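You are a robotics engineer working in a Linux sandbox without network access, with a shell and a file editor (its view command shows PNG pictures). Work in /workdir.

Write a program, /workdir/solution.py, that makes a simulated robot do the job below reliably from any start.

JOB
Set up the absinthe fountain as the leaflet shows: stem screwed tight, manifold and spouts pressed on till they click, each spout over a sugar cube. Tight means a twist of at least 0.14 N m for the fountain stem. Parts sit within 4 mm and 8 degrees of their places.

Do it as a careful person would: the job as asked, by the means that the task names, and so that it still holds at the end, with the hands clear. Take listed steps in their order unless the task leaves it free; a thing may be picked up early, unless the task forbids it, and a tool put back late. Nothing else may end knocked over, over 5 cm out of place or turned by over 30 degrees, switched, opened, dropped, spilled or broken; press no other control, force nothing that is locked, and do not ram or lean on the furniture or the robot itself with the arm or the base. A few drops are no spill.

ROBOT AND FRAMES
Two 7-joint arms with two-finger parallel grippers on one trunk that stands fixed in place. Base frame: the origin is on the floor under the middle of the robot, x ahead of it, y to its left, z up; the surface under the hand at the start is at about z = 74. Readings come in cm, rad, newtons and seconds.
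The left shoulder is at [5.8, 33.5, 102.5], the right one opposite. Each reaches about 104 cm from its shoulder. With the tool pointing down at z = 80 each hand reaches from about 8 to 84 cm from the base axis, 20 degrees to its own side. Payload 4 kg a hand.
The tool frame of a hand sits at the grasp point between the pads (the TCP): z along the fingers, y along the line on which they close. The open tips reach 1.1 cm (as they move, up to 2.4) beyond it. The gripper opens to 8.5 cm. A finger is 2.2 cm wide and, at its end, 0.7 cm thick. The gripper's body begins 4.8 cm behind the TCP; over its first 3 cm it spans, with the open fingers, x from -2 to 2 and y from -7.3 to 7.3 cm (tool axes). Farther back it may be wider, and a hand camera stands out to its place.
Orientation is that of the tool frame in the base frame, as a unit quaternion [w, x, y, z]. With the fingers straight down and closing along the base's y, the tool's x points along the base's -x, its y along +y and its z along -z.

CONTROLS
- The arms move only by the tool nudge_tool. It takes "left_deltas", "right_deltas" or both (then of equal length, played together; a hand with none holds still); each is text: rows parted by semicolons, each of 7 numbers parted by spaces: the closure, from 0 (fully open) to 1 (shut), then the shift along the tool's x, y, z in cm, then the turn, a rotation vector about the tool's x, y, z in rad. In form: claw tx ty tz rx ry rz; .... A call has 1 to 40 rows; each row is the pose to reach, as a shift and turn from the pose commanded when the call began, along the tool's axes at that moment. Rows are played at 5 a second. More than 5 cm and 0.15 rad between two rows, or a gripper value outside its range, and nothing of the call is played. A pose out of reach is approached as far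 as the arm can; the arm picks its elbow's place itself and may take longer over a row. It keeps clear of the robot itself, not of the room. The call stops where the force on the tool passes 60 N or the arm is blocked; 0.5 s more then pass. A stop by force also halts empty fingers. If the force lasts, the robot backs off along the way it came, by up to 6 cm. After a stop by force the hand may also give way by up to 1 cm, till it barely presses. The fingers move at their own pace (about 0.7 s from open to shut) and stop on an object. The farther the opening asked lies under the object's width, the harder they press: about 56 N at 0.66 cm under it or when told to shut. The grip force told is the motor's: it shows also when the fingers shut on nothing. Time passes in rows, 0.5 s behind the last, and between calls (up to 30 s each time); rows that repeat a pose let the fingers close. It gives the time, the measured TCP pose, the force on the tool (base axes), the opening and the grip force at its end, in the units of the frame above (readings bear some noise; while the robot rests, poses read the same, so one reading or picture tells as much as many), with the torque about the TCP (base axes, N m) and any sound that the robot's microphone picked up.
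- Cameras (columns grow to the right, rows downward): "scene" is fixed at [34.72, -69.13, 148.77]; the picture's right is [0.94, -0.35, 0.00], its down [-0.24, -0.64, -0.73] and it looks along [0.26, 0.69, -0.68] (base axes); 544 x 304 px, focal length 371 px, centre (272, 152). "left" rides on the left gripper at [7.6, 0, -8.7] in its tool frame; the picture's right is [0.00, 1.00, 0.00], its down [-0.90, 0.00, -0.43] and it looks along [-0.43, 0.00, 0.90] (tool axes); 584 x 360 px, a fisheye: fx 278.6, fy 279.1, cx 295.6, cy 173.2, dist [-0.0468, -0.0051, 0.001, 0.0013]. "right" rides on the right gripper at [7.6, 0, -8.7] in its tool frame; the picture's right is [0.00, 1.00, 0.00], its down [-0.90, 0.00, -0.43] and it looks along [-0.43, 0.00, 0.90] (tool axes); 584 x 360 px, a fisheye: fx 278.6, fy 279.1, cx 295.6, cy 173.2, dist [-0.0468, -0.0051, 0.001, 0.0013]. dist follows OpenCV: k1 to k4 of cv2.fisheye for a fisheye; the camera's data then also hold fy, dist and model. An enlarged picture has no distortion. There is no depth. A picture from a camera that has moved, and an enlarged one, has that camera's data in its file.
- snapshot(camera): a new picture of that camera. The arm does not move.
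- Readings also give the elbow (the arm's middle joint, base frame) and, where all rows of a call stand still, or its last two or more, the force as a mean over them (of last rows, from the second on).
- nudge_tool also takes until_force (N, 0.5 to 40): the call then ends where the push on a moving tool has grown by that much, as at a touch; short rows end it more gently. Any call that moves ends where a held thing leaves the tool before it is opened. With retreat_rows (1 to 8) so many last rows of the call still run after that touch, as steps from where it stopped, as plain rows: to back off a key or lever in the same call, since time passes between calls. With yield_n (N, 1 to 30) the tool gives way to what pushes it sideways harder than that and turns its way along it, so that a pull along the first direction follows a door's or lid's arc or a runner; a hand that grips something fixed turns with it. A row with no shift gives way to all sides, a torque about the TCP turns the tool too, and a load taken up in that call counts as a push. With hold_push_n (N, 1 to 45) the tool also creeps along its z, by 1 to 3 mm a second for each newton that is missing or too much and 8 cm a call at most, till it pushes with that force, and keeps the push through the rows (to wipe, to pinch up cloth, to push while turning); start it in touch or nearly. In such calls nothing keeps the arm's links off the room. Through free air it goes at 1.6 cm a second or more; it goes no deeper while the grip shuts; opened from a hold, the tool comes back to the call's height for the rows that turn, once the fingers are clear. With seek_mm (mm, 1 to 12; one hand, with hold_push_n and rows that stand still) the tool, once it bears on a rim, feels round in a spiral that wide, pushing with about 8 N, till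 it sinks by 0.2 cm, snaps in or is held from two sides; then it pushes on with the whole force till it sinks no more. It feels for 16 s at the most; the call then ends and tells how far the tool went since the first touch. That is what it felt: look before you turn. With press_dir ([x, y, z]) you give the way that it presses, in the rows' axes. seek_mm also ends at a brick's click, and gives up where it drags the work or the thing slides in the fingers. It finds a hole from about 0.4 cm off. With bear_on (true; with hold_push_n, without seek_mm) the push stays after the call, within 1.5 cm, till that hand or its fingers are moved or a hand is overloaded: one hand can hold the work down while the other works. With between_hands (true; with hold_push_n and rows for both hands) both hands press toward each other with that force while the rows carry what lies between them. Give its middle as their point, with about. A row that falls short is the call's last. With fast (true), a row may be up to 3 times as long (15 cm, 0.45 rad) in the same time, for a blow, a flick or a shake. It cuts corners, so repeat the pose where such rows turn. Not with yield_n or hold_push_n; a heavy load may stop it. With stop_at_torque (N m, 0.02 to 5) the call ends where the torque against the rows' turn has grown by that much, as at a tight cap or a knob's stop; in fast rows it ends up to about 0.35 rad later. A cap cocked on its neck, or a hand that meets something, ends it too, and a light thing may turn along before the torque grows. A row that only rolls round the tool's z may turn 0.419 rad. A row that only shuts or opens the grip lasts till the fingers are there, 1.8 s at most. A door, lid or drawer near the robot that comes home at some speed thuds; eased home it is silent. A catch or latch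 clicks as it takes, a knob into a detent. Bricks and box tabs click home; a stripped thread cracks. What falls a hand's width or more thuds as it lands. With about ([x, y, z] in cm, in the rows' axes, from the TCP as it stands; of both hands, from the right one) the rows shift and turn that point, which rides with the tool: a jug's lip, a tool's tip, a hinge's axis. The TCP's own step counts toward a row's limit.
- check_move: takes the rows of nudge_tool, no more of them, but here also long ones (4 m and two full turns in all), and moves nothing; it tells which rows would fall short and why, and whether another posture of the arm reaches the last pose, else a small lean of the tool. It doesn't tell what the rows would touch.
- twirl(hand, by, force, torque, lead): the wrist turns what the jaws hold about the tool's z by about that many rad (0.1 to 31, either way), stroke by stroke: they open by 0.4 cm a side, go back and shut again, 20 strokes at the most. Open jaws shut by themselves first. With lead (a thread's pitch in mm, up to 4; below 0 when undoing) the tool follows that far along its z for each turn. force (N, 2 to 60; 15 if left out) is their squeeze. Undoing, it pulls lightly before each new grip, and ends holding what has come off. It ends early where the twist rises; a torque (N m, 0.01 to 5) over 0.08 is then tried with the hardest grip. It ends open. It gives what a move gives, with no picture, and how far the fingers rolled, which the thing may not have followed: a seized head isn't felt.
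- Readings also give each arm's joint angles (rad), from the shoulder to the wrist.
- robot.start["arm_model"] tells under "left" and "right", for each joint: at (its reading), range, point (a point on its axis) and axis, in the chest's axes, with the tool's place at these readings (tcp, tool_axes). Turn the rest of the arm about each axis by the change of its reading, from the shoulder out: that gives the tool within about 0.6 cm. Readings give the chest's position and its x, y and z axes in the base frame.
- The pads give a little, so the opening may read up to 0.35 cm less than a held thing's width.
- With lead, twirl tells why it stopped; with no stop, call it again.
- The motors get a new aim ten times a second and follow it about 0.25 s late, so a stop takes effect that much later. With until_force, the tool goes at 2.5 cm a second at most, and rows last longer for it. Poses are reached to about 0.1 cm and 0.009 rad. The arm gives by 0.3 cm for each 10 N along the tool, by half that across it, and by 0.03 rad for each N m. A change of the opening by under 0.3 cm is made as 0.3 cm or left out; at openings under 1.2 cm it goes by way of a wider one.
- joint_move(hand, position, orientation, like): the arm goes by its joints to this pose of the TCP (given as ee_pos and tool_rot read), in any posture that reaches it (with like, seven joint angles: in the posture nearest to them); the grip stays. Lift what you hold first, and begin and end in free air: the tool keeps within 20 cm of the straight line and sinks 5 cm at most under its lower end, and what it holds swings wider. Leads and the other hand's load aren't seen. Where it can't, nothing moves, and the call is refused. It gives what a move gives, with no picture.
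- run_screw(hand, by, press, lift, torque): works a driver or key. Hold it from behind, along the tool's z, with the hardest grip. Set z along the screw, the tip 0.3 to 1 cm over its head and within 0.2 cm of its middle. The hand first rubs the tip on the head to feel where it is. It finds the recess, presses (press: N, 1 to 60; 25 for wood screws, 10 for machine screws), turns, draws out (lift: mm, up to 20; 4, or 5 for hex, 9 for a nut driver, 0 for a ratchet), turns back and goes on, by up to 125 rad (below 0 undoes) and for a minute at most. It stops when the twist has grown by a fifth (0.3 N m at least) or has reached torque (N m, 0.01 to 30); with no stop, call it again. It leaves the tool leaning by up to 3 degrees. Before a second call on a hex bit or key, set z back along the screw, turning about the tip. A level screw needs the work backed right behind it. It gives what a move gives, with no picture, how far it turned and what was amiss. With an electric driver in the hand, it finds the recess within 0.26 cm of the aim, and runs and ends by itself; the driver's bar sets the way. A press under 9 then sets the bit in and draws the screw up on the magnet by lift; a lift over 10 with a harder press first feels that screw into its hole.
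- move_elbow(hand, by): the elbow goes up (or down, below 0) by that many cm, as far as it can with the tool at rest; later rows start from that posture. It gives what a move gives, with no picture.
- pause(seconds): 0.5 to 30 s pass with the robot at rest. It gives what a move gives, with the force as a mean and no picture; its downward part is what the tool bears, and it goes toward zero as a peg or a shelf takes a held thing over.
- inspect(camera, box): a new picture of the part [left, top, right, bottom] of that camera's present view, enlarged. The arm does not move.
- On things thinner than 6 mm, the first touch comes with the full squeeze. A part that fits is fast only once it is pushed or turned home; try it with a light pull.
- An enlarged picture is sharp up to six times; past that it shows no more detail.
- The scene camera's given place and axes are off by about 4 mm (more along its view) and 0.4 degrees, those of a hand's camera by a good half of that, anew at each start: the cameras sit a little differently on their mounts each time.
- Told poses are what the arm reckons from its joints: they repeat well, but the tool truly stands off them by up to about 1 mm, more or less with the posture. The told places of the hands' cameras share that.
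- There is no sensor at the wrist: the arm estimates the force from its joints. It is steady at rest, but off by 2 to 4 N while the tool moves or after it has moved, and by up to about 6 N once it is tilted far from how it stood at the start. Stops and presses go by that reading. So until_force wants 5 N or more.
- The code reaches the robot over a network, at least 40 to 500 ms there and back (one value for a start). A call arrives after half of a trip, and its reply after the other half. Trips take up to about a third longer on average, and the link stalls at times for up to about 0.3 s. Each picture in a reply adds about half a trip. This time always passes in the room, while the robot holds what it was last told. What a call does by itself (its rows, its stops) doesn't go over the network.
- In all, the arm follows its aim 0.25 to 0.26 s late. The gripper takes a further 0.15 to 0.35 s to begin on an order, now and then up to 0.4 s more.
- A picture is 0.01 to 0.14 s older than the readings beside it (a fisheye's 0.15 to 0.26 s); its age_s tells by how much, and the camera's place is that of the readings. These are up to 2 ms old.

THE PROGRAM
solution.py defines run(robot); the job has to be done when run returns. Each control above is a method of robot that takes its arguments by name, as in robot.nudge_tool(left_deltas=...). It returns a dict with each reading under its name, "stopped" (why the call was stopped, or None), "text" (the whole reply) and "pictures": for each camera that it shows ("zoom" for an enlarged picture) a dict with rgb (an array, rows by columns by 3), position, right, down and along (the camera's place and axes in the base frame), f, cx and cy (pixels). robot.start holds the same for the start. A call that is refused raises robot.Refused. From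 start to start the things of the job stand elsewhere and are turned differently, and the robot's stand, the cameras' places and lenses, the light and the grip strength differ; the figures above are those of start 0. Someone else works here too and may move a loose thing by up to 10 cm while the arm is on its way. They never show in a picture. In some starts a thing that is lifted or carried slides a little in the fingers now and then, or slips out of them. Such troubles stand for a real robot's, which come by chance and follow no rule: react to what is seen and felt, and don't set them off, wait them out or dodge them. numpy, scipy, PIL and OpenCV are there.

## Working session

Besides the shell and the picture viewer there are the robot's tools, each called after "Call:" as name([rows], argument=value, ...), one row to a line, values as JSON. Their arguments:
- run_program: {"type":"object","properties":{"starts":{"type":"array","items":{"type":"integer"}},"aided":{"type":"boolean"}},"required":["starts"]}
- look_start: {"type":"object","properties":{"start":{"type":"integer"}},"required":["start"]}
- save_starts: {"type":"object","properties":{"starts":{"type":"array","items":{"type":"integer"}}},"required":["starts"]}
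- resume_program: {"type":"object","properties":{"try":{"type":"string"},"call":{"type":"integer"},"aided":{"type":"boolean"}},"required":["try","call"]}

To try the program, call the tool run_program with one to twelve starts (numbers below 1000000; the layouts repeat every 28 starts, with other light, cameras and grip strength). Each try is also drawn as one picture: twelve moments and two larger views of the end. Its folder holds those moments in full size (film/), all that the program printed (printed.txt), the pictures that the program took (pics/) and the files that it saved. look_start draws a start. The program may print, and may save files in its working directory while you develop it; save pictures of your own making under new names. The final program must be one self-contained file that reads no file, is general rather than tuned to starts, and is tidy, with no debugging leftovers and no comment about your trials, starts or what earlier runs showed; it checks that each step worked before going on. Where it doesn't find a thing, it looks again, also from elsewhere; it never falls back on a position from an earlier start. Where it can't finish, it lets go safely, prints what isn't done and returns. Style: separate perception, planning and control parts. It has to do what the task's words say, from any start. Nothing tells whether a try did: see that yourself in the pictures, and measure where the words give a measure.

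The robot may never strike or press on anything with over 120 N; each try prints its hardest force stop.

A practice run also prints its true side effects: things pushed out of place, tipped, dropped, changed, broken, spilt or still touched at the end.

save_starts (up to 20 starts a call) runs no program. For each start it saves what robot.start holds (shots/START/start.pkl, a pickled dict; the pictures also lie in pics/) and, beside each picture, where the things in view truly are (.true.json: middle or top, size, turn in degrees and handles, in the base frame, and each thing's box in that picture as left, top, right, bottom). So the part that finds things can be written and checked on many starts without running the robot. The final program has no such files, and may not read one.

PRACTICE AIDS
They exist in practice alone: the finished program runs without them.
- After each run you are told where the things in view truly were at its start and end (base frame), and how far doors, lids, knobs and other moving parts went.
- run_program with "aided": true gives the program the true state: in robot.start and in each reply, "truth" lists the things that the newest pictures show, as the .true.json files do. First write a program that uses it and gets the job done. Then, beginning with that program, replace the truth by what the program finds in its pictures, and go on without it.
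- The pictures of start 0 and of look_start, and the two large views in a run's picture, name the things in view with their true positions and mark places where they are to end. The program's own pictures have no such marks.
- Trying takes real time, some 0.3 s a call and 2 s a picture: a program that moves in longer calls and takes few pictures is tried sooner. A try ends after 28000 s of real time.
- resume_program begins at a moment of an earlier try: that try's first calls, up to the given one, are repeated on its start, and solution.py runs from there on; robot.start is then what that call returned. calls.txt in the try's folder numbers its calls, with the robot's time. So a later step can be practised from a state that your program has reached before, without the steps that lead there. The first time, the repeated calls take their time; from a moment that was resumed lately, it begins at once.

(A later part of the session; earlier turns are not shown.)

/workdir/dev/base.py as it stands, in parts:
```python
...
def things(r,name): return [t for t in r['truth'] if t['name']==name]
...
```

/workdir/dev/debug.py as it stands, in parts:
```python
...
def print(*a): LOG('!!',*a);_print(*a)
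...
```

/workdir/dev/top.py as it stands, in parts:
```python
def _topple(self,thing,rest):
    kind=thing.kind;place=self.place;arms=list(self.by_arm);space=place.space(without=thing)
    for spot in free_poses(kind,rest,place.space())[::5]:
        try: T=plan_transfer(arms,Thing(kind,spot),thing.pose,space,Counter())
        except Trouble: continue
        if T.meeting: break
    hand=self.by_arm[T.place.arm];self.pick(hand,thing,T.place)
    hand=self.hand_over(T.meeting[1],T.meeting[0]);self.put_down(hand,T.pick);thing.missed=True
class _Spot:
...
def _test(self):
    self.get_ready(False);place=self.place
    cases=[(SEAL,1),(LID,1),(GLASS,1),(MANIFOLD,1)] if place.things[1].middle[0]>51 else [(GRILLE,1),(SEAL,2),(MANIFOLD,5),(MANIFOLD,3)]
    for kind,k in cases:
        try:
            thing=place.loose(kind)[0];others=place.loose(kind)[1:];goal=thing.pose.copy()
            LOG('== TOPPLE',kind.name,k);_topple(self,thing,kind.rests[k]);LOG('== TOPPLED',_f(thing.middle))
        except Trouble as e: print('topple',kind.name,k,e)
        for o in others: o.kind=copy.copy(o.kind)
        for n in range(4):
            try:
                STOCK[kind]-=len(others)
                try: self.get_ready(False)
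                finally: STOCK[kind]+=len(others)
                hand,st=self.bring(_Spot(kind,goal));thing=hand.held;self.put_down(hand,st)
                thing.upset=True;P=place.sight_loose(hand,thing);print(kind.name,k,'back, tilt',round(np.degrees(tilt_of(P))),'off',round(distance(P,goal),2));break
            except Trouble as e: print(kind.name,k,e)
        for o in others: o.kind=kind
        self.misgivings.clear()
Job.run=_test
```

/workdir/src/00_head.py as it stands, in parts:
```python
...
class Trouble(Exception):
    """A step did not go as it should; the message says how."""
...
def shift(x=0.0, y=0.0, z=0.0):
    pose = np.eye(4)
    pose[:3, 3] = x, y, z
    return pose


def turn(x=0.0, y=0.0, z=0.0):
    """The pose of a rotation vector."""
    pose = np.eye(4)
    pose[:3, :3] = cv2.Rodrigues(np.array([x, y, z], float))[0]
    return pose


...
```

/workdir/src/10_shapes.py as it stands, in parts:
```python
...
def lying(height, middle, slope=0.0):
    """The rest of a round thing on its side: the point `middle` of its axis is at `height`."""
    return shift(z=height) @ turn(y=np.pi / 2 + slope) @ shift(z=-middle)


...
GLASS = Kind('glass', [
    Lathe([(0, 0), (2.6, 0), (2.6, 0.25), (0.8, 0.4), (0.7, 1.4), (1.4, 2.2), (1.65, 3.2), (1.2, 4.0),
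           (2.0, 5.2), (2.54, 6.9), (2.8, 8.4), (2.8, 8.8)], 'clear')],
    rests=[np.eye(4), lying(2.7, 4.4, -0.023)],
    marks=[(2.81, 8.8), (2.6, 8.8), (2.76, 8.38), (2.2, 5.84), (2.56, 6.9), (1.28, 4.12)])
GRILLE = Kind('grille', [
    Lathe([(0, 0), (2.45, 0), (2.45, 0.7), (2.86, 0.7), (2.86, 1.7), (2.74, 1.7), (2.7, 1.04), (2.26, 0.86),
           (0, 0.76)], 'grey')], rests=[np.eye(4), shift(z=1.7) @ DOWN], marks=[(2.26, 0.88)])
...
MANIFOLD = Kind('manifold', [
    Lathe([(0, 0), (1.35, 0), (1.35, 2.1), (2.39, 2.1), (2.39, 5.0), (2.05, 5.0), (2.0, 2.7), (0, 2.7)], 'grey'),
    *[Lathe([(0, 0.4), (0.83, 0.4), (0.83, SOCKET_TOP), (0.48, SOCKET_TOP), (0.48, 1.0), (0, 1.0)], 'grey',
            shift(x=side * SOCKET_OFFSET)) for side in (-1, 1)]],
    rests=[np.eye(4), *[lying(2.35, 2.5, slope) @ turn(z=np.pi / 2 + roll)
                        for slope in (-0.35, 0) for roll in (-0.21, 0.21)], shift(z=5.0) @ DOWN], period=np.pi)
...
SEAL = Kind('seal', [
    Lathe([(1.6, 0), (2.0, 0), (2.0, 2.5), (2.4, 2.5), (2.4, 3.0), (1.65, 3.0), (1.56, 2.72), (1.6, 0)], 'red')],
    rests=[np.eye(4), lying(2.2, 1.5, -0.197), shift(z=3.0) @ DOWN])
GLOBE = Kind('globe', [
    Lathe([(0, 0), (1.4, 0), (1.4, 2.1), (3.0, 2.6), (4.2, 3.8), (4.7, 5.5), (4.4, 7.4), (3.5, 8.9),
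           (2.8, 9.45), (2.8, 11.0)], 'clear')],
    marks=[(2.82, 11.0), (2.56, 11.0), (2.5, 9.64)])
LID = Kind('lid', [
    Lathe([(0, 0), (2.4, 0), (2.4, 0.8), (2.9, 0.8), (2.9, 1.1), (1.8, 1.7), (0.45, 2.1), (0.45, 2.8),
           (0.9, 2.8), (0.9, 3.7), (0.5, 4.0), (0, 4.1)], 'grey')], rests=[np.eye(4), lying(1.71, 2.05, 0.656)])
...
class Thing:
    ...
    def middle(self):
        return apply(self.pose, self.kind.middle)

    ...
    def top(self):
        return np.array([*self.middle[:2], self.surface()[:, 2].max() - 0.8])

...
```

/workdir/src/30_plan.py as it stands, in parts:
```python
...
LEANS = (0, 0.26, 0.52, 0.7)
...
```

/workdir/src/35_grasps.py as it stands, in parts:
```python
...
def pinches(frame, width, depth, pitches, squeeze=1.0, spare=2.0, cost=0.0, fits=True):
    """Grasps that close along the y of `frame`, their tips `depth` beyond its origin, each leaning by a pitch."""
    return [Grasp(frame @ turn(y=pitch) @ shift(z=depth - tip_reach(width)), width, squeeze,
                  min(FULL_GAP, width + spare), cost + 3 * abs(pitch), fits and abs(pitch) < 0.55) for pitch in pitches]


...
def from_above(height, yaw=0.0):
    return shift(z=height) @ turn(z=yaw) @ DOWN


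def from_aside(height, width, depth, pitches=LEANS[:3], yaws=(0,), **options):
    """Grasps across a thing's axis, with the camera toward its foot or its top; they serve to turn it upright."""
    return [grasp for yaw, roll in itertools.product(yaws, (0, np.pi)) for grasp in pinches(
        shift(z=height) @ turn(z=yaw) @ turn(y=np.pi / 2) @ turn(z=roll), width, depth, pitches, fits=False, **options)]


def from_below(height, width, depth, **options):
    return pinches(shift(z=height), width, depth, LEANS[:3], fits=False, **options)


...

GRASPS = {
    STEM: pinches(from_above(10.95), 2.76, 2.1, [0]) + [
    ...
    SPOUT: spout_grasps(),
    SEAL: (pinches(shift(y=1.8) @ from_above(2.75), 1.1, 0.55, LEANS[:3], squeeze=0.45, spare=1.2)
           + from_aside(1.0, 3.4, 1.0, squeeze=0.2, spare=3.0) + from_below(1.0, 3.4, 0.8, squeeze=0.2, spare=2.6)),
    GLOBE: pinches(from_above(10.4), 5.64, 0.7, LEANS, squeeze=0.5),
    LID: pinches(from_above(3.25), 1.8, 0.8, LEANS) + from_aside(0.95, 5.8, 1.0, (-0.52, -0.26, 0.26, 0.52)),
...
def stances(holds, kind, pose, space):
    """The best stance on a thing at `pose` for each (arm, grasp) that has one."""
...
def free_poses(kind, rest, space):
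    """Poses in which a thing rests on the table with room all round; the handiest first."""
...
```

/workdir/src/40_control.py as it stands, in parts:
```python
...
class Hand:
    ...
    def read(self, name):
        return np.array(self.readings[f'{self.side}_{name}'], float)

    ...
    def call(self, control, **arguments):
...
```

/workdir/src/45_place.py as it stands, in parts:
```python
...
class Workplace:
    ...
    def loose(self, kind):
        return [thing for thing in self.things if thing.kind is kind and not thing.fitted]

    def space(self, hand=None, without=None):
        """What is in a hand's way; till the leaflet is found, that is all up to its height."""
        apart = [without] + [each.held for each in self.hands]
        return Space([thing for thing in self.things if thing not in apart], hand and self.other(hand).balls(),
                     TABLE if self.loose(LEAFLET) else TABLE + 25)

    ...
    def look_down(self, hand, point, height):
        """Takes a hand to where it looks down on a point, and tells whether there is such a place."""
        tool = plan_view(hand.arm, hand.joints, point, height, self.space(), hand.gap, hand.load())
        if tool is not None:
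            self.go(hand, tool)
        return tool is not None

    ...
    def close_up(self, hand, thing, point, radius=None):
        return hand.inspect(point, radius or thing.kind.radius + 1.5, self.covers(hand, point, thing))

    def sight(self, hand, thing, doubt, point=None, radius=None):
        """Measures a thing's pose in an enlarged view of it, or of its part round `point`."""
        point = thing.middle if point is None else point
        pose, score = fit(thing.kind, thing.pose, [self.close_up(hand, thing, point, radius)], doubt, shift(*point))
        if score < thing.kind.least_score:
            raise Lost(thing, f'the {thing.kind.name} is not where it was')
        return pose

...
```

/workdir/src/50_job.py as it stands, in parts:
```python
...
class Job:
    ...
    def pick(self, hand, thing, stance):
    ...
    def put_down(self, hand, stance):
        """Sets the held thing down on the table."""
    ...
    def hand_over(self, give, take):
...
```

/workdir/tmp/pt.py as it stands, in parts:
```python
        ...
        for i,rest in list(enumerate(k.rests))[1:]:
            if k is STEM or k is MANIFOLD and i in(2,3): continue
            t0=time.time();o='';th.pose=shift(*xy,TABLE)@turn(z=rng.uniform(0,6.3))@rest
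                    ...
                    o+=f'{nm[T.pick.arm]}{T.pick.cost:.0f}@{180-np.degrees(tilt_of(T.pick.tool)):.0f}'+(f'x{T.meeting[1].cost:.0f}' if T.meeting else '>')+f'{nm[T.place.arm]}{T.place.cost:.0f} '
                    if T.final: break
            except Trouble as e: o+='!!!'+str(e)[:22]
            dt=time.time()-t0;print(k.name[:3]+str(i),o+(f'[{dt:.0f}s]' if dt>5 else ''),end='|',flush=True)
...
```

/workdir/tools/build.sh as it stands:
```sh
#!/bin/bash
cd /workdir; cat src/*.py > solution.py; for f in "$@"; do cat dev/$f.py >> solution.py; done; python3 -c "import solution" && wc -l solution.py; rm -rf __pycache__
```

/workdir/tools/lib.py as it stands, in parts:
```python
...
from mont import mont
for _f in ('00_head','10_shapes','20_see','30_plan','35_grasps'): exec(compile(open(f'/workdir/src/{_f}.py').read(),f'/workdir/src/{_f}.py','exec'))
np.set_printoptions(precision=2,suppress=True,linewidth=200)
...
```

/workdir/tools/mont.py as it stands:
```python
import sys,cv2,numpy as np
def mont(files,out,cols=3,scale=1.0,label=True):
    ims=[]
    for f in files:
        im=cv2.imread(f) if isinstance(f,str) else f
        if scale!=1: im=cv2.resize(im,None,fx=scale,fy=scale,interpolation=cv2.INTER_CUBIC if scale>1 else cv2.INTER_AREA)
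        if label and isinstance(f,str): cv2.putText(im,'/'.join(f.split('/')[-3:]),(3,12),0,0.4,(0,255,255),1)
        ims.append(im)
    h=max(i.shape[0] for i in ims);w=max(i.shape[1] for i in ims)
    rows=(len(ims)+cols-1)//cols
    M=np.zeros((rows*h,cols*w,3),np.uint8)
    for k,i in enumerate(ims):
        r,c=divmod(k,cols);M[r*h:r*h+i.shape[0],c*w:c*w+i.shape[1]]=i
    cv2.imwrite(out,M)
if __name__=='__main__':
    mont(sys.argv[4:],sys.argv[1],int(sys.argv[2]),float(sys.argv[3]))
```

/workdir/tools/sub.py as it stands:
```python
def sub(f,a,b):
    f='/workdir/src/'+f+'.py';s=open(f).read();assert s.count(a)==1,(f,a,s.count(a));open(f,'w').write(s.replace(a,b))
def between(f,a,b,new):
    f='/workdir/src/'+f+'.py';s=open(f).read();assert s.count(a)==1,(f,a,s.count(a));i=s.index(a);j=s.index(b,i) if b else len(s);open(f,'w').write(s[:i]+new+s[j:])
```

```bash
cd /workdir && sed -n '/^#86 /,/^#101 /p;/^#119 /,/^#125 /p' runs/035_start57/log.txt | grep -v "    " | cut -c1-150; echo; sed -n '/== TOPPLE seal 2/,/back, tilt/p' runs/035_start62/log.txt | grep "g=[23]\.[0-9]*/[1-9]\|TROUBLE\|!!\|g=[23]\.[0-9]*/0.[3-9]" | cut -c1-130 | head -40; ls runs/035_start57/v00[89]*.jpg runs/035_start57/v012*.jpg | tr '\n' ' '; cat tools/v.sh
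```

```text
#87 225.6 r nudge  p=47.15 4.21 90.97 F=-0.7 2.1 -2.4 g=6.45/0.1 
#88 228.2 r nudge until_force=9 p=47.98 8.90 90.96 F=-0.6 2.0 -3.0 g=6.45/0.0 
#89 230.2 r nudge  p=47.93 8.88 90.97 F=-3.5 1.2 -2.9 g=3.75/23.7 
#90 232.6 l nudge  p=47.69 8.08 94.61 F=0.8 -2.6 3.2 g=2.27/0.0 
#91 233.9 l nudge  p=47.68 8.33 100.12 F=-0.5 -0.7 -1.4 g=2.27/0.1 stopped in row 4 (right hand): the held thing left the tool; the commanded pose is 
#92 234.9 l nudge  p=47.65 8.38 102.46 F=-0.6 -1.0 -2.1 g=2.27/0.0 
#94 244.9 l joint  p=33.01 45.94 106.03 F=0.3 -0.8 0.4 g=2.27/0.0 
#95 248.7 r joint  p=57.06 6.17 85.91 F=-1.2 0.9 -1.7 g=3.32/3.1 
#96 252.2 r joint  p=39.98 3.72 83.50 F=-1.2 -0.2 -1.1 g=3.32/3.4 
#98 255.5 r nudge until_force=9 p=39.95 3.71 78.26 F=-0.7 0.6 -0.7 g=3.32/3.0 
#99 257.5 r nudge until_force=6 p=40.00 3.76 77.46 F=0.9 1.1 -0.6 g=3.32/3.0 
#100 258.9 r nudge  p=39.87 3.75 77.35 F=0.0 0.3 -1.0 g=6.37/0.1 
#101 260.6 r nudge  p=38.75 1.64 84.99 F=-0.2 0.9 -0.3 g=6.37/0.1 
#119 330.1 l nudge until_force=9 p=39.10 3.97 77.30 F=-0.4 -0.2 1.1 g=6.4/0.0 
#121 331.9 l nudge  p=39.09 3.98 77.31 F=-0.4 -0.6 0.8 g=3.24/1.9 
#123 l nudge_tool TROUBLE the seal slipped out of the left hand
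#123 333.9 l nudge  p=39.07 4.08 83.28 F=-0.1 -1.1 -1.1 g=3.24/1.2 
!! seal 1 the seal slipped out of the left hand
#124 335.5 l nudge  p=38.01 6.35 90.96 F=-0.3 -1.7 -0.6 g=3.24/1.0 
#125 337.0 l nudge  p=38.02 6.35 90.92 F=-0.3 -1.8 -0.4 g=8.53/0.0 heard: thud

#215 542.6 l nudge  p=39.91 0.30 89.99 F=-6.8 -1.5 -4.9 g=3.56/21.1 
#220 559.1 l joint  p=39.99 0.38 93.76 F=-3.2 -2.1 -6.7 g=3.2/2.0 
#221 562.0 l joint  p=25.84 -3.29 92.96 F=-2.0 -2.1 -6.1 g=3.2/1.8 
#222 564.9 l joint  p=19.75 1.27 87.29 F=-1.4 -2.1 -2.3 g=3.2/2.1 
#223 567.7 l joint  p=26.63 4.92 83.23 F=-1.2 -1.6 -2.7 g=3.2/1.8 
#224 570.5 l joint  p=40.41 -0.39 87.87 F=-1.1 0.6 0.3 g=3.2/2.1 
#225 571.6 l joint  p=40.40 -0.37 83.83 F=-1.0 0.5 2.0 g=3.2/1.8 
#227 574.8 l nudge until_force=9 p=40.40 -0.57 78.77 F=-0.1 0.7 0.4 g=3.2/2.1 
#228 576.8 l nudge until_force=6 p=40.42 -0.55 77.85 F=0.6 0.9 1.5 g=3.2/2.1 
!! seal 2 the seal lies otherwise than it seemed
#255 657.5 r nudge  p=40.57 0.07 77.69 F=0.7 -0.8 2.2 g=3.28/2.1 
#257 r nudge_tool TROUBLE the seal slipped out of the right hand
#257 659.2 r nudge  p=40.52 0.01 83.72 F=-0.1 -0.6 -0.1 g=3.24/0.5 
!! seal 2 the seal slipped out of the right hand
!! seal 2 back, tilt 3 off 0.29
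runs/035_start57/v0086.jpg runs/035_start57/v0093.jpg runs/035_start57/v0097.jpg runs/035_start57/v0120.jpg runs/035_start57/v0122.jpg #!/bin/bash
# v.sh RUN scale cols n1 n2 ...
R=$(ls -d /workdir/runs/$1|tail -1); S=$2; C=$3; shift 3; python3 - "$R" $S $C "$@" <<'P'
import sys;sys.path[:0]=['/workdir/tools']
from mont import *
mont([f'{sys.argv[1]}/v{int(n):04d}.jpg' for n in sys.argv[4:]],'/workdir/tmp/m.png',int(sys.argv[3]),float(sys.argv[2]),False)
P
```

```bash
cd /workdir && cat > /tmp/ed.py <<'EOF'
exec(open('/workdir/tools/sub.py').read())
sub('35_grasps','''    SEAL: (pinches(shift(y=1.8) @ from_above(2.75), 1.1, 0.55, LEANS[:3], squeeze=0.45, spare=1.2)
           + from_aside(1.0, 3.4, 1.0, squeeze=0.2, spare=3.0) + from_below(1.0, 3.4, 0.8, squeeze=0.2, spare=2.6)),
''','''    SEAL: seal_grasps(),
''')
sub('35_grasps','''GRASPS = {''','''def seal_grasps():
    """By the wall, which keeps the ring round: from above, from below, or from end to end as it lies."""
    grasps = pinches(shift(y=1.8) @ from_above(2.75), 1.1, 0.55, LEANS[:3], squeeze=0.45, spare=1.2)
    grasps += pinches(shift(0, 1.6, 0.25), 0.8, 0.6, LEANS[:3], squeeze=0.45, spare=1.3, fits=False)
    for roll in (-np.pi / 2, np.pi / 2):
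        grasps += pinches(shift(-1.8, 0, 1.5) @ turn(y=np.pi / 2) @ turn(z=roll), 3.0, 0.9, [0], squeeze=0.5, fits=False)
    return grasps


GRASPS = {''')
sub('35_grasps','''def from_below(height, width, depth, **options):
    return pinches(shift(z=height), width, depth, LEANS[:3], fits=False, **options)
''','''def from_below(height, width, depth):
    return pinches(shift(z=height), width, depth, LEANS[:3], fits=False)
''')
sub('45_place','''        if score < thing.kind.least_score:
            raise Trouble(f'the {thing.kind.name} does not show where it is held out')''','''        if score < 0.6 * thing.kind.least_score:
            raise Trouble(f'the {thing.kind.name} does not show where it is held out')''')
s=open('/workdir/dev/top.py').read()
s=s.replace("""        if T.meeting: break
""","""        if T.final: break
""").replace("    hand=self.hand_over(T.meeting[1],T.meeting[0]);self.put_down","    if T.meeting: hand=self.hand_over(T.meeting[1],T.meeting[0])\n    self.put_down")
s=s.replace("[(SEAL,1),(LID,1),(GLASS,1),(MANIFOLD,1)]","[(SEAL,1),(GLASS,1),(MANIFOLD,1)]").replace("[(GRILLE,1),(SEAL,2),(MANIFOLD,5),(MANIFOLD,3)]","[(SEAL,2),(MANIFOLD,5),(GLASS,1)]")
s=s.replace("Job.run=_test","""    thing=place.loose(GLOBE)[0];rest=lying(4.75,5.5,-0.3 if place.things[1].middle[0]>51 else 0.1)
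    holds=list(itertools.product(self.by_arm,GRASPS[GLOBE]));space=place.space(without=thing);picks=stances(holds,GLOBE,thing.pose,space)
    st=next(st for spot in free_poses(GLOBE,rest,space) for st in stances(picks,GLOBE,spot,space).values())
    hand=self.by_arm[st.arm];self.pick(hand,thing,picks[st.arm,st.grasp]);self.put_down(hand,st)
    for k in range(3):
        place.look_down(hand,thing.middle,22);hand.call('pause',seconds=8);place.close_up(hand,thing,thing.middle,12);print([t for t in _TRUTH[0] if 'globe' in t['name']])
Job.run=_test""")
open('/workdir/dev/top.py','w').write(s)
EOF
python3 /tmp/ed.py; tools/build.sh debug top; sed -i 's/if k is STEM or k is MANIFOLD and i in(2,3): continue/if k is not SEAL: continue/' tmp/pt.py; timeout 300 python3 tmp/pt.py 0,1,2,3,4,5
```

```text
2008 solution.py
sea1 R2@50>R3 |sea2 R0@0x1L2 |
sea1 R2@50>R3 |sea2 R0@0x1L2 |
sea1 R2@50>R3 |sea2 R0@0x1L2 |
sea1 L0@32x2R2 |sea2 R0@0x1L2 |
sea1 R0@46x3L2 |sea2 R0@0x1L2 |
sea1 R2@50>R4 |sea2 R0@0x1L3 |
```

```bash
cd /workdir && python3 - <<'EOF'
s=open('/workdir/dev/top.py').read()
s=s.replace("        if T.final: break\n","        if T.meeting or T.final and kind is not SEAL: break\n")
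s=s.replace("[(SEAL,1),(GLASS,1),(MANIFOLD,1)]","[(SEAL,1),(GLASS,1),(MANIFOLD,1),(SEAL,1)]")
s=s.replace("    for kind,k in cases:\n","    for j,(kind,k) in enumerate(cases):\n        if j==3: GRASPS[SEAL][:]=[g for i,g in enumerate(GRASPS[SEAL]) if i not in(1,2)]\n")
s=s.replace("for spot in free_poses(kind,rest,place.space())[::5]:","for spot in free_poses(kind,rest,place.space())[:12]:")
open('/workdir/dev/top.py','w').write(s)
EOF
tools/build.sh debug top
```

```text
2009 solution.py
```

Call:
run_program(starts=[57,62], aided=true)

```text
start 57: the program ran to its end; ended at 1205 s after 495 calls; force stops 0; side effects: none; picture: runs/036_start57/film.png
truly, at the start (base frame, cm): fountain base middle [54.4, 7.0, 75.5], turned -76.0 degrees; absinthe glass middle [68.9, 43.5, 78.4], turned -64.0 degrees; sugar grille middle [55.7, 35.8, 74.8], turned 144.0 degrees; sugar cube middle [70.8, -9.7, 76.8], turned -106.0 degrees; absinthe glass middle [37.0, 18.7, 78.4], turned -70.0 degrees; sugar grille middle [45.5, 33.2, 74.8], turned 100.0 degrees; sugar cube middle [70.2, -13.4, 76.8], turned -92.0 degrees; drip spout middle [38.1, -36.7, 74.7], turned -89.0 degrees; drip spout middle [79.6, -25.5, 74.7], turned -63.0 degrees; rubber seal middle [40.0, -8.8, 75.5], turned 74.0 degrees; water globe middle [62.1, -43.1, 79.5], turned 165.0 degrees; fountain lid middle [56.0, -24.5, 76.0], turned 48.0 degrees; fountain stem middle [70.6, 16.4, 75.6], turned -92.0 degrees; manifold middle [45.5, -23.3, 76.5], turned -95.0 degrees; spout block middle [69.3, -11.4, 75.0], turned -99.0 degrees
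truly, at the end (base frame, cm): fountain base middle [54.4, 7.0, 75.5], turned -76.0 degrees; absinthe glass middle [39.7, 6.6, 76.7], turned 94.0 degrees; sugar grille middle [55.7, 35.8, 74.8], turned 144.0 degrees; sugar cube middle [70.8, -9.7, 76.8], turned -106.0 degrees; absinthe glass middle [37.0, 18.7, 78.4], turned -70.0 degrees; sugar grille middle [45.5, 33.2, 74.8], turned 100.0 degrees; sugar cube middle [70.2, -13.4, 76.8], turned -92.0 degrees; drip spout middle [38.1, -36.7, 74.7], turned -89.0 degrees; drip spout middle [79.6, -25.5, 74.7], turned -63.0 degrees; rubber seal middle [51.3, -10.0, 76.1], turned 48.0 degrees; water globe middle [37.7, -0.4, 78.6], turned -135.0 degrees; fountain lid middle [55.9, -24.4, 76.0], turned 48.0 degrees; fountain stem middle [70.6, 16.4, 75.6], turned -92.0 degrees; manifold middle [35.7, -19.9, 76.3], turned -94.0 degrees; spout block middle [69.3, -11.4, 75.0], turned -99.0 degrees
topple seal 1 the seal slipped out of the left hand
seal 1 back, tilt 0 off 0.15
glass 1 the glass is not where it was
glass 1 the glass is not where it was
glass 1 the glass is not where it was
glass 1 the glass is not where it was
manifold 1 no hand gets at the manifold
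manifold 1 no hand gets at the manifold
manifold 1 no hand gets at the manifold
manifold 1 no hand gets at the manifold
topple seal 1 the seal slipped out of the left hand
seal 1 the seal is not where it was
seal 1 the seal lies otherwise than it seemed
seal 1 the right fingers did not close on the seal
seal 1 the left fingers did not close on the seal
[{'name': 'water globe', 'centre': [37.7, -0.4, 78.6], 'size': [9.4, 9.4, 11.0], 'yaw': -135.0, 'tilt': 51, 'foot_top_z': [70.1, 87.2]}]
[{'name': 'water globe', 'centre': [37.7, -0.4, 78.6], 'size': [9.4, 9.4, 11.0], 'yaw': -135.0, 'tilt': 51, 'foot_top_z': [70.1, 87.2]}]
[{'name': 'water globe', 'centre': [37.7, -0.4, 78.6], 'size': [9.4, 9.4, 11.0], 'yaw': -135.0, 'tilt': 51, 'foot_top_z': [70.1, 87.2]}]

start 62: the program ran to its end; ended at 768 s after 320 calls; force stops 0; side effects: none; picture: runs/036_start62/film.png
truly, at the start (base frame, cm): fountain base middle [48.9, 14.3, 75.5], turned 2.0 degrees; absinthe glass middle [65.4, 26.4, 78.4], turned -155.0 degrees; sugar grille middle [50.7, 44.5, 74.8], turned -39.0 degrees; sugar cube middle [74.2, -2.4, 76.8], turned -91.0 degrees; absinthe glass middle [50.8, 57.9, 78.4], turned 119.0 degrees; sugar grille middle [73.4, 45.2, 74.8], turned -26.0 degrees; sugar cube middle [74.6, -6.1, 76.8], turned -77.0 degrees; drip spout middle [76.1, 28.8, 74.7], turned -115.0 degrees; drip spout middle [72.5, 10.2, 74.7], turned -19.0 degrees; rubber seal middle [38.4, -12.1, 75.5], turned -142.0 degrees; water globe middle [60.7, -13.4, 79.5], turned -97.0 degrees; fountain lid middle [73.4, -34.1, 76.0], turned -109.0 degrees; fountain stem middle [57.1, 2.4, 75.6], turned -166.0 degrees; manifold middle [56.8, -26.2, 76.5], turned -98.0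 degrees
truly, at the end (base frame, cm): fountain base middle [48.9, 14.3, 75.5], turned 2.0 degrees; absinthe glass middle [65.4, 26.4, 78.4], turned -155.0 degrees; sugar grille middle [50.7, 44.5, 74.8], turned -39.0 degrees; sugar cube middle [74.2, -2.4, 76.8], turned -91.0 degrees; absinthe glass middle [50.8, 58.1, 78.4], turned 113.0 degrees; sugar grille middle [73.4, 45.2, 74.8], turned -26.0 degrees; sugar cube middle [74.6, -6.1, 76.8], turned -77.0 degrees; drip spout middle [76.1, 28.8, 74.7], turned -115.0 degrees; drip spout middle [72.5, 10.2, 74.7], turned -19.0 degrees; rubber seal middle [38.5, -11.8, 75.5], turned -135.0 degrees; water globe middle [60.7, -13.4, 79.5], turned -97.0 degrees; fountain lid middle [73.4, -34.1, 76.0], turned -109.0 degrees; fountain stem middle [57.1, 2.4, 75.6], turned -166.0 degrees; manifold middle [57.0, -26.0, 76.5], turned -98.0 degrees
seal 2 the seal lies otherwise than it seemed
seal 2 back, tilt 1 off 0.14
manifold 5 back, tilt 0 off 0.09
glass 1 back, tilt 0 off 0.05
Traceback (most recent call last):
  File "solution.py", line 1968, in run
    try: _run(robot)
         ~~~~^^^^^^^
  File "solution.py", line 1893, in run
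    Job(robot).run()
    ~~~~~~~~~~~~~~^^
  File "solution.py", line 2005, in _test
    st=next(st for spot in free_poses(GLOBE,rest,space) for st in stances(picks,GLOBE,spot,space).values())
StopIteration
```

```bash
cd /workdir
cat > tools/sl.sh <<'EOF'
#!/bin/bash
# sl.sh RUN from-regex to-regex max [extra-grep]: sights/plans/troubles in a section
sed -n "/$2/,/$3/p" /workdir/runs/$1/log.txt | grep "^==\|^!!\|    \|TROUBLE${5:+\|$5}" | sed 's/ c=.* tilt=\([0-9.]*\) yaw=[-0-9.]* |/ t\1 |/; s/ yaw=.* z=/ z=/; s/moved //; s/sight_//g; s/   */ /g; s/\([ (=/-]\)0\./\1./g; s/stopped in row [0-9]* ([a-z]* hand)://;s/until_force=/uf/' | cut -c1-150 | head -$4
EOF
chmod +x tools/sl.sh; tools/sl.sh 036_start57 "TOPPLE seal" "back, tilt" 14 "nudge.*g=[23]\.[0-9]*/[1-9]"; echo; tools/sl.sh 036_start57 "TOPPLED" "TOPPLE manifold" 14; echo;  tools/sl.sh 036_start57 "TOPPLE manifold" "TOPPLE seal" 12 | tail -5
```

```text
== TOPPLE seal 1
== plan seal 40.0 4.0 76.2 L0.0 w3.0 tilt 46 meet R0.0 w1.1 tilt 0 final 40.0 -8.4 74.0
#69 loose/sight seal s=.88 (was .32) .19 -.35 .00 .0deg t0.0 | TRUE d=.20 .02 .00 tilt=0 z=[74.0, 77.0]
#72 pick/between_fingers seal s=.82 (was .80) -.02 -.00 .00 .0deg t0.0 | TRUE d=.18 .02 .00 tilt=0 z=[74.0, 77.0]
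#74 pick/between_fingers seal s=.67 (was .49) .11 -.03 .00 .0deg t0.0 | TRUE d=.19 -.01 -.10 tilt=2 z=[74.0, 77.1]
#77 hand_over/held seal s=.82 (was .62 .67/.82) -.03 .03 .01 2.1deg t2.2 | TRUE d=.13 -.08 -.04 tilt=2 z=[96.0, 99.2]
#85 hand_over/offered seal s=.75 (was .57 .69/.75) -.03 -.13 .00 1.0deg t1.0 | TRUE d=.16 -.23 -.07 tilt=1 z=[96.0, 99.1]
#88 208.5 l nudge p=39.33 -16.95 97.51 F=-2.7 -2.2 -.6 g=2.81/15.5  the held thing left the tool; the commanded pose is now the measured one
#91 l inspect TROUBLE the seal slipped out of the left hand
!! topple seal 1 the seal slipped out of the left hand
#92 212.7 l nudge p=37.74 -9.09 97.39 F=-1.2 -4.7 -1.2 g=2.43/1.9 
== found 1 of 1 [('seal', '39.1 -4.4 76.2', 79)]
== plan seal 39.1 -4.4 76.2 L2.1 w1.1 tilt 50 > L1.9 w1.1 tilt 30 final 40.0 -8.4 74.0
#111 loose/<genexpr> seal s=.87 (was .39 .87/.91) -.32 -.27 .00 1.5deg t78.7 | TRUE d=-.00 -.06 .00 tilt=81 z=[72.6, 79.8]

== TOPPLED 39.90 4.00 76.69
== found 1 of 1 [('glass', '39.9 4.1 76.7', 89)]
== plan glass 39.9 4.1 76.7 R0.0 w3.3 tilt 15 meet L0.0 w5.6 tilt 0 final 68.8 43.4 74.0
#175 loose/<genexpr> glass s=.30 (was .30 .30/.33) -.00 -.03 .00 .4deg t88.7 | TRUE d=.16 -.15 .00 tilt=89 z=[73.3, 80.1]
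!! glass 1 the glass is not where it was
== found 1 of 1 [('glass', '39.8 4.1 76.7', 89)]
== plan glass 39.8 4.1 76.7 R0.3 w3.3 tilt 15 meet L0.4 w5.6 tilt 0 final 68.8 43.4 74.0
#190 loose/<genexpr> glass s=.30 (was .18 .30/.32) -.04 .19 .00 .4deg t88.7 | TRUE d=.03 .05 .00 tilt=89 z=[73.3, 80.1]
!! glass 1 the glass is not where it was
== found 1 of 1 [('glass', '39.7 4.1 76.7', 89)]
== plan glass 39.7 4.1 76.7 R0.4 w3.3 tilt 15 meet L0.8 w5.6 tilt 15 final 68.8 43.4 74.0
#205 loose/<genexpr> glass s=.31 (was .16 .31/.35) .12 -.07 .00 .2deg t88.7 | TRUE d=.13 -.17 .00 tilt=89 z=[73.3, 80.1]
!! glass 1 the glass is not where it was
== found 1 of 1 [('glass', '39.7 4.0 76.7', 89)]

== found 1 of 2 [('manifold', '92.9 22.4 76.5', 0)]
== found 1 of 1 [('glass', '77.1 -11.4 76.7', 89)]
!! manifold 1 no hand gets at the manifold
!! manifold 1 no hand gets at the manifold
!! manifold 1 no hand gets at the manifold
```

```bash
cd /workdir && tools/sl.sh 036_start57 "TOPPLE manifold" "TOPPLE seal" 12 | head -7 | cut -c1-110; sed -n '/TOPPLE manifold/,/no hand gets/p' runs/036_start57/log.txt | grep -n "TOPPLED\|found\|^#" | awk 'NR==1||/TOPPLED|found/{print prev; print} {prev=substr($0,1,30)}' | cut -c1-80; grep snapshot runs/036_start57/calls.txt | awk '{printf $1" "}'; echo; ls runs/036_start57/pics/*_{left,right}.png | sed 's/.*\///; s/.png//' | sort | tr '\n' ' '; echo; tools/sl.sh 036_start57 "manifold 1 no hand" "XXX" 60 "nudge.*g=[23]\.[0-9]*/[1-9]" | tail -16;  tools/v.sh 036_start57 1 3 175 190 205
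```

```text
== TOPPLE manifold 1
== plan manifold 36.0 -20.0 76.3 R1.7 w4.78 tilt 44 > R2.0 w4.78 tilt 30 final 45.7 -22.9 74.0
#223 loose/sight manifold s=.71 (was .39) -.02 -.43 .00 .5deg t0.0 | TRUE d=.16 -.00 .00 tilt=0 z=[74.0, 79.0]
#226 pick/between_fingers manifold s=.68 (was .66) .01 -.01 .00 .3deg t0.0 | TRUE d=.17 -.01 .00 tilt=0 z=[74.
#228 pick/between_fingers manifold s=.72 (was .70) .01 .01 .00 .4deg t0.0 | TRUE d=.19 .00 .00 tilt=0 z=[74.0,
#231 put_down/held manifold s=.60 (was .31 .45/.60) .24 .00 .16 1.8deg t68.4 | TRUE d=.30 -.07 .02 tilt=70 z=[
== TOPPLED 36.00 -19.98 76.35

3:#221 560.3 r nudge  p=38.43 6.51 85.67 F=0.2 0.3 0.6 g=6.83/0.1 
17:#235 597.5 r nudge  p=43.53
18:== TOPPLED 36.00 -19.98 76.35
37:#268 666.9 r joint  p=32.67
38:== found 1 of 2 [('manifold', '92.9 22.4 76.5', 0)]
52:#294 738.9 r joint  p=39.11
53:== found 1 of 1 [('glass', '77.1 -11.4 76.7', 89)]
7 9 11 13 15 17 20 22 24 27 30 32 101 103 105 107 165 167 169 172 180 182 184 187 195 197 199 202 210 212 214 217 240 242 244 246 248 250 252 254 256 259 261 263 265 267 269 272 274 276 278 280 282 285 287 289 291 293 295 335 337 339 341 381 384 387 389 391 393 395 397 400 402 404 406 408 410 412 414 416 419 421 423 425 427 429 450 453 456 458 
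000_left 000_right 009_left 011_left 014_left 016_left 019_left 021_left 026_right 028_right 031_right 034_right 038_right 040_right 123_right 126_right 128_right 130_right 196_left 198_left 200_left 204_right 213_left 215_left 217_left 221_right 230_left 232_left 234_left 237_right 246_left 248_left 251_left 254_right 279_left 282_left 284_left 286_left 288_left 290_left 292_left 294_left 296_left 300_right 302_right 304_right 306_right 308_right 310_right 314_left 316_left 318_left 320_left 322_left 324_left 327_right 329_right 331_right 334_right 336_right 338_right 379_right 381_right 383_right 385_right 427_right 431_left 434_right 436_right 438_right 440_right 442_right 444_right 447_left 449_left 452_left 454_left 456_left 458_left 460_left 462_left 464_left 467_right 469_right 471_right 473_right 475_right 477_right 499_right 502_left 506_right 508_right 
#443 pick/between_fingers seal s=.59 (was .43) -.03 -.17 .00 1.4deg t80.9 | TRUE d=.21 -.06 .00 tilt=81 z=[73.1, 79.4]
#444 1047.0 r nudge p=51.48 -7.48 78.61 F=-.6 .1 .2 g=2.57/1.1 
!! seal 1 the right fingers did not close on the seal
== found 1 of 1 [('seal', '51.7 -9.9 76.2', 79)]
== plan seal 51.7 -9.9 76.2 L0.1 w3.0 tilt 32 meet R0.4 w1.1 tilt 0 final 40.0 -8.4 74.0
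#462 loose/<genexpr> seal s=.70 (was .30 .62/.70) -.40 -.18 -.12 6.1deg t81.6 | TRUE d=-.13 -.08 -.02 tilt=81 z=[73.0, 79.3]
#465 pick/between_fingers seal s=.68 (was .62) .01 -.03 .00 .0deg t81.6 | TRUE d=-.12 -.11 -.02 tilt=81 z=[73.0, 79.3]
!! seal 1 the left fingers did not close on the seal
#471 loose/sight globe s=.74 (was .29) -.10 -.33 .00 .0deg t0.0 | TRUE d=.21 -.06 .00 tilt=0 z=[74.0, 85.0]
#474 pick/between_fingers globe s=.71 (was .37) -.16 .00 .00 .0deg t0.0 | TRUE d=.06 -.06 .00 tilt=0 z=[74.0, 85.0]
#476 pick/between_fingers globe s=.71 (was .26) .15 -.03 .00 .0deg t0.0 | TRUE d=.20 -.08 -.00 tilt=0 z=[74.0, 85.0]
#482 put_down/held globe s=.59 (was .31 .40/.59) .26 -.07 .20 .6deg t72.9 | TRUE d=.35 -.01 .01 tilt=73 z=[77.1, 92.6]
!! [{'name': 'water globe', 'centre': [37.7, -.4, 78.6], 'size': [9.4, 9.4, 11.0], 'yaw': -135.0, 'tilt': 51, 'foot_top_z': [70.1, 87.2]}]
!! [{'name': 'water globe', 'centre': [37.7, -.4, 78.6], 'size': [9.4, 9.4, 11.0], 'yaw': -135.0, 'tilt': 51, 'foot_top_z': [70.1, 87.2]}]
!! [{'name': 'water globe', 'centre': [37.7, -.4, 78.6], 'size': [9.4, 9.4, 11.0], 'yaw': -135.0, 'tilt': 51, 'foot_top_z': [70.1, 87.2]}]
== real 1034 calls 495
```

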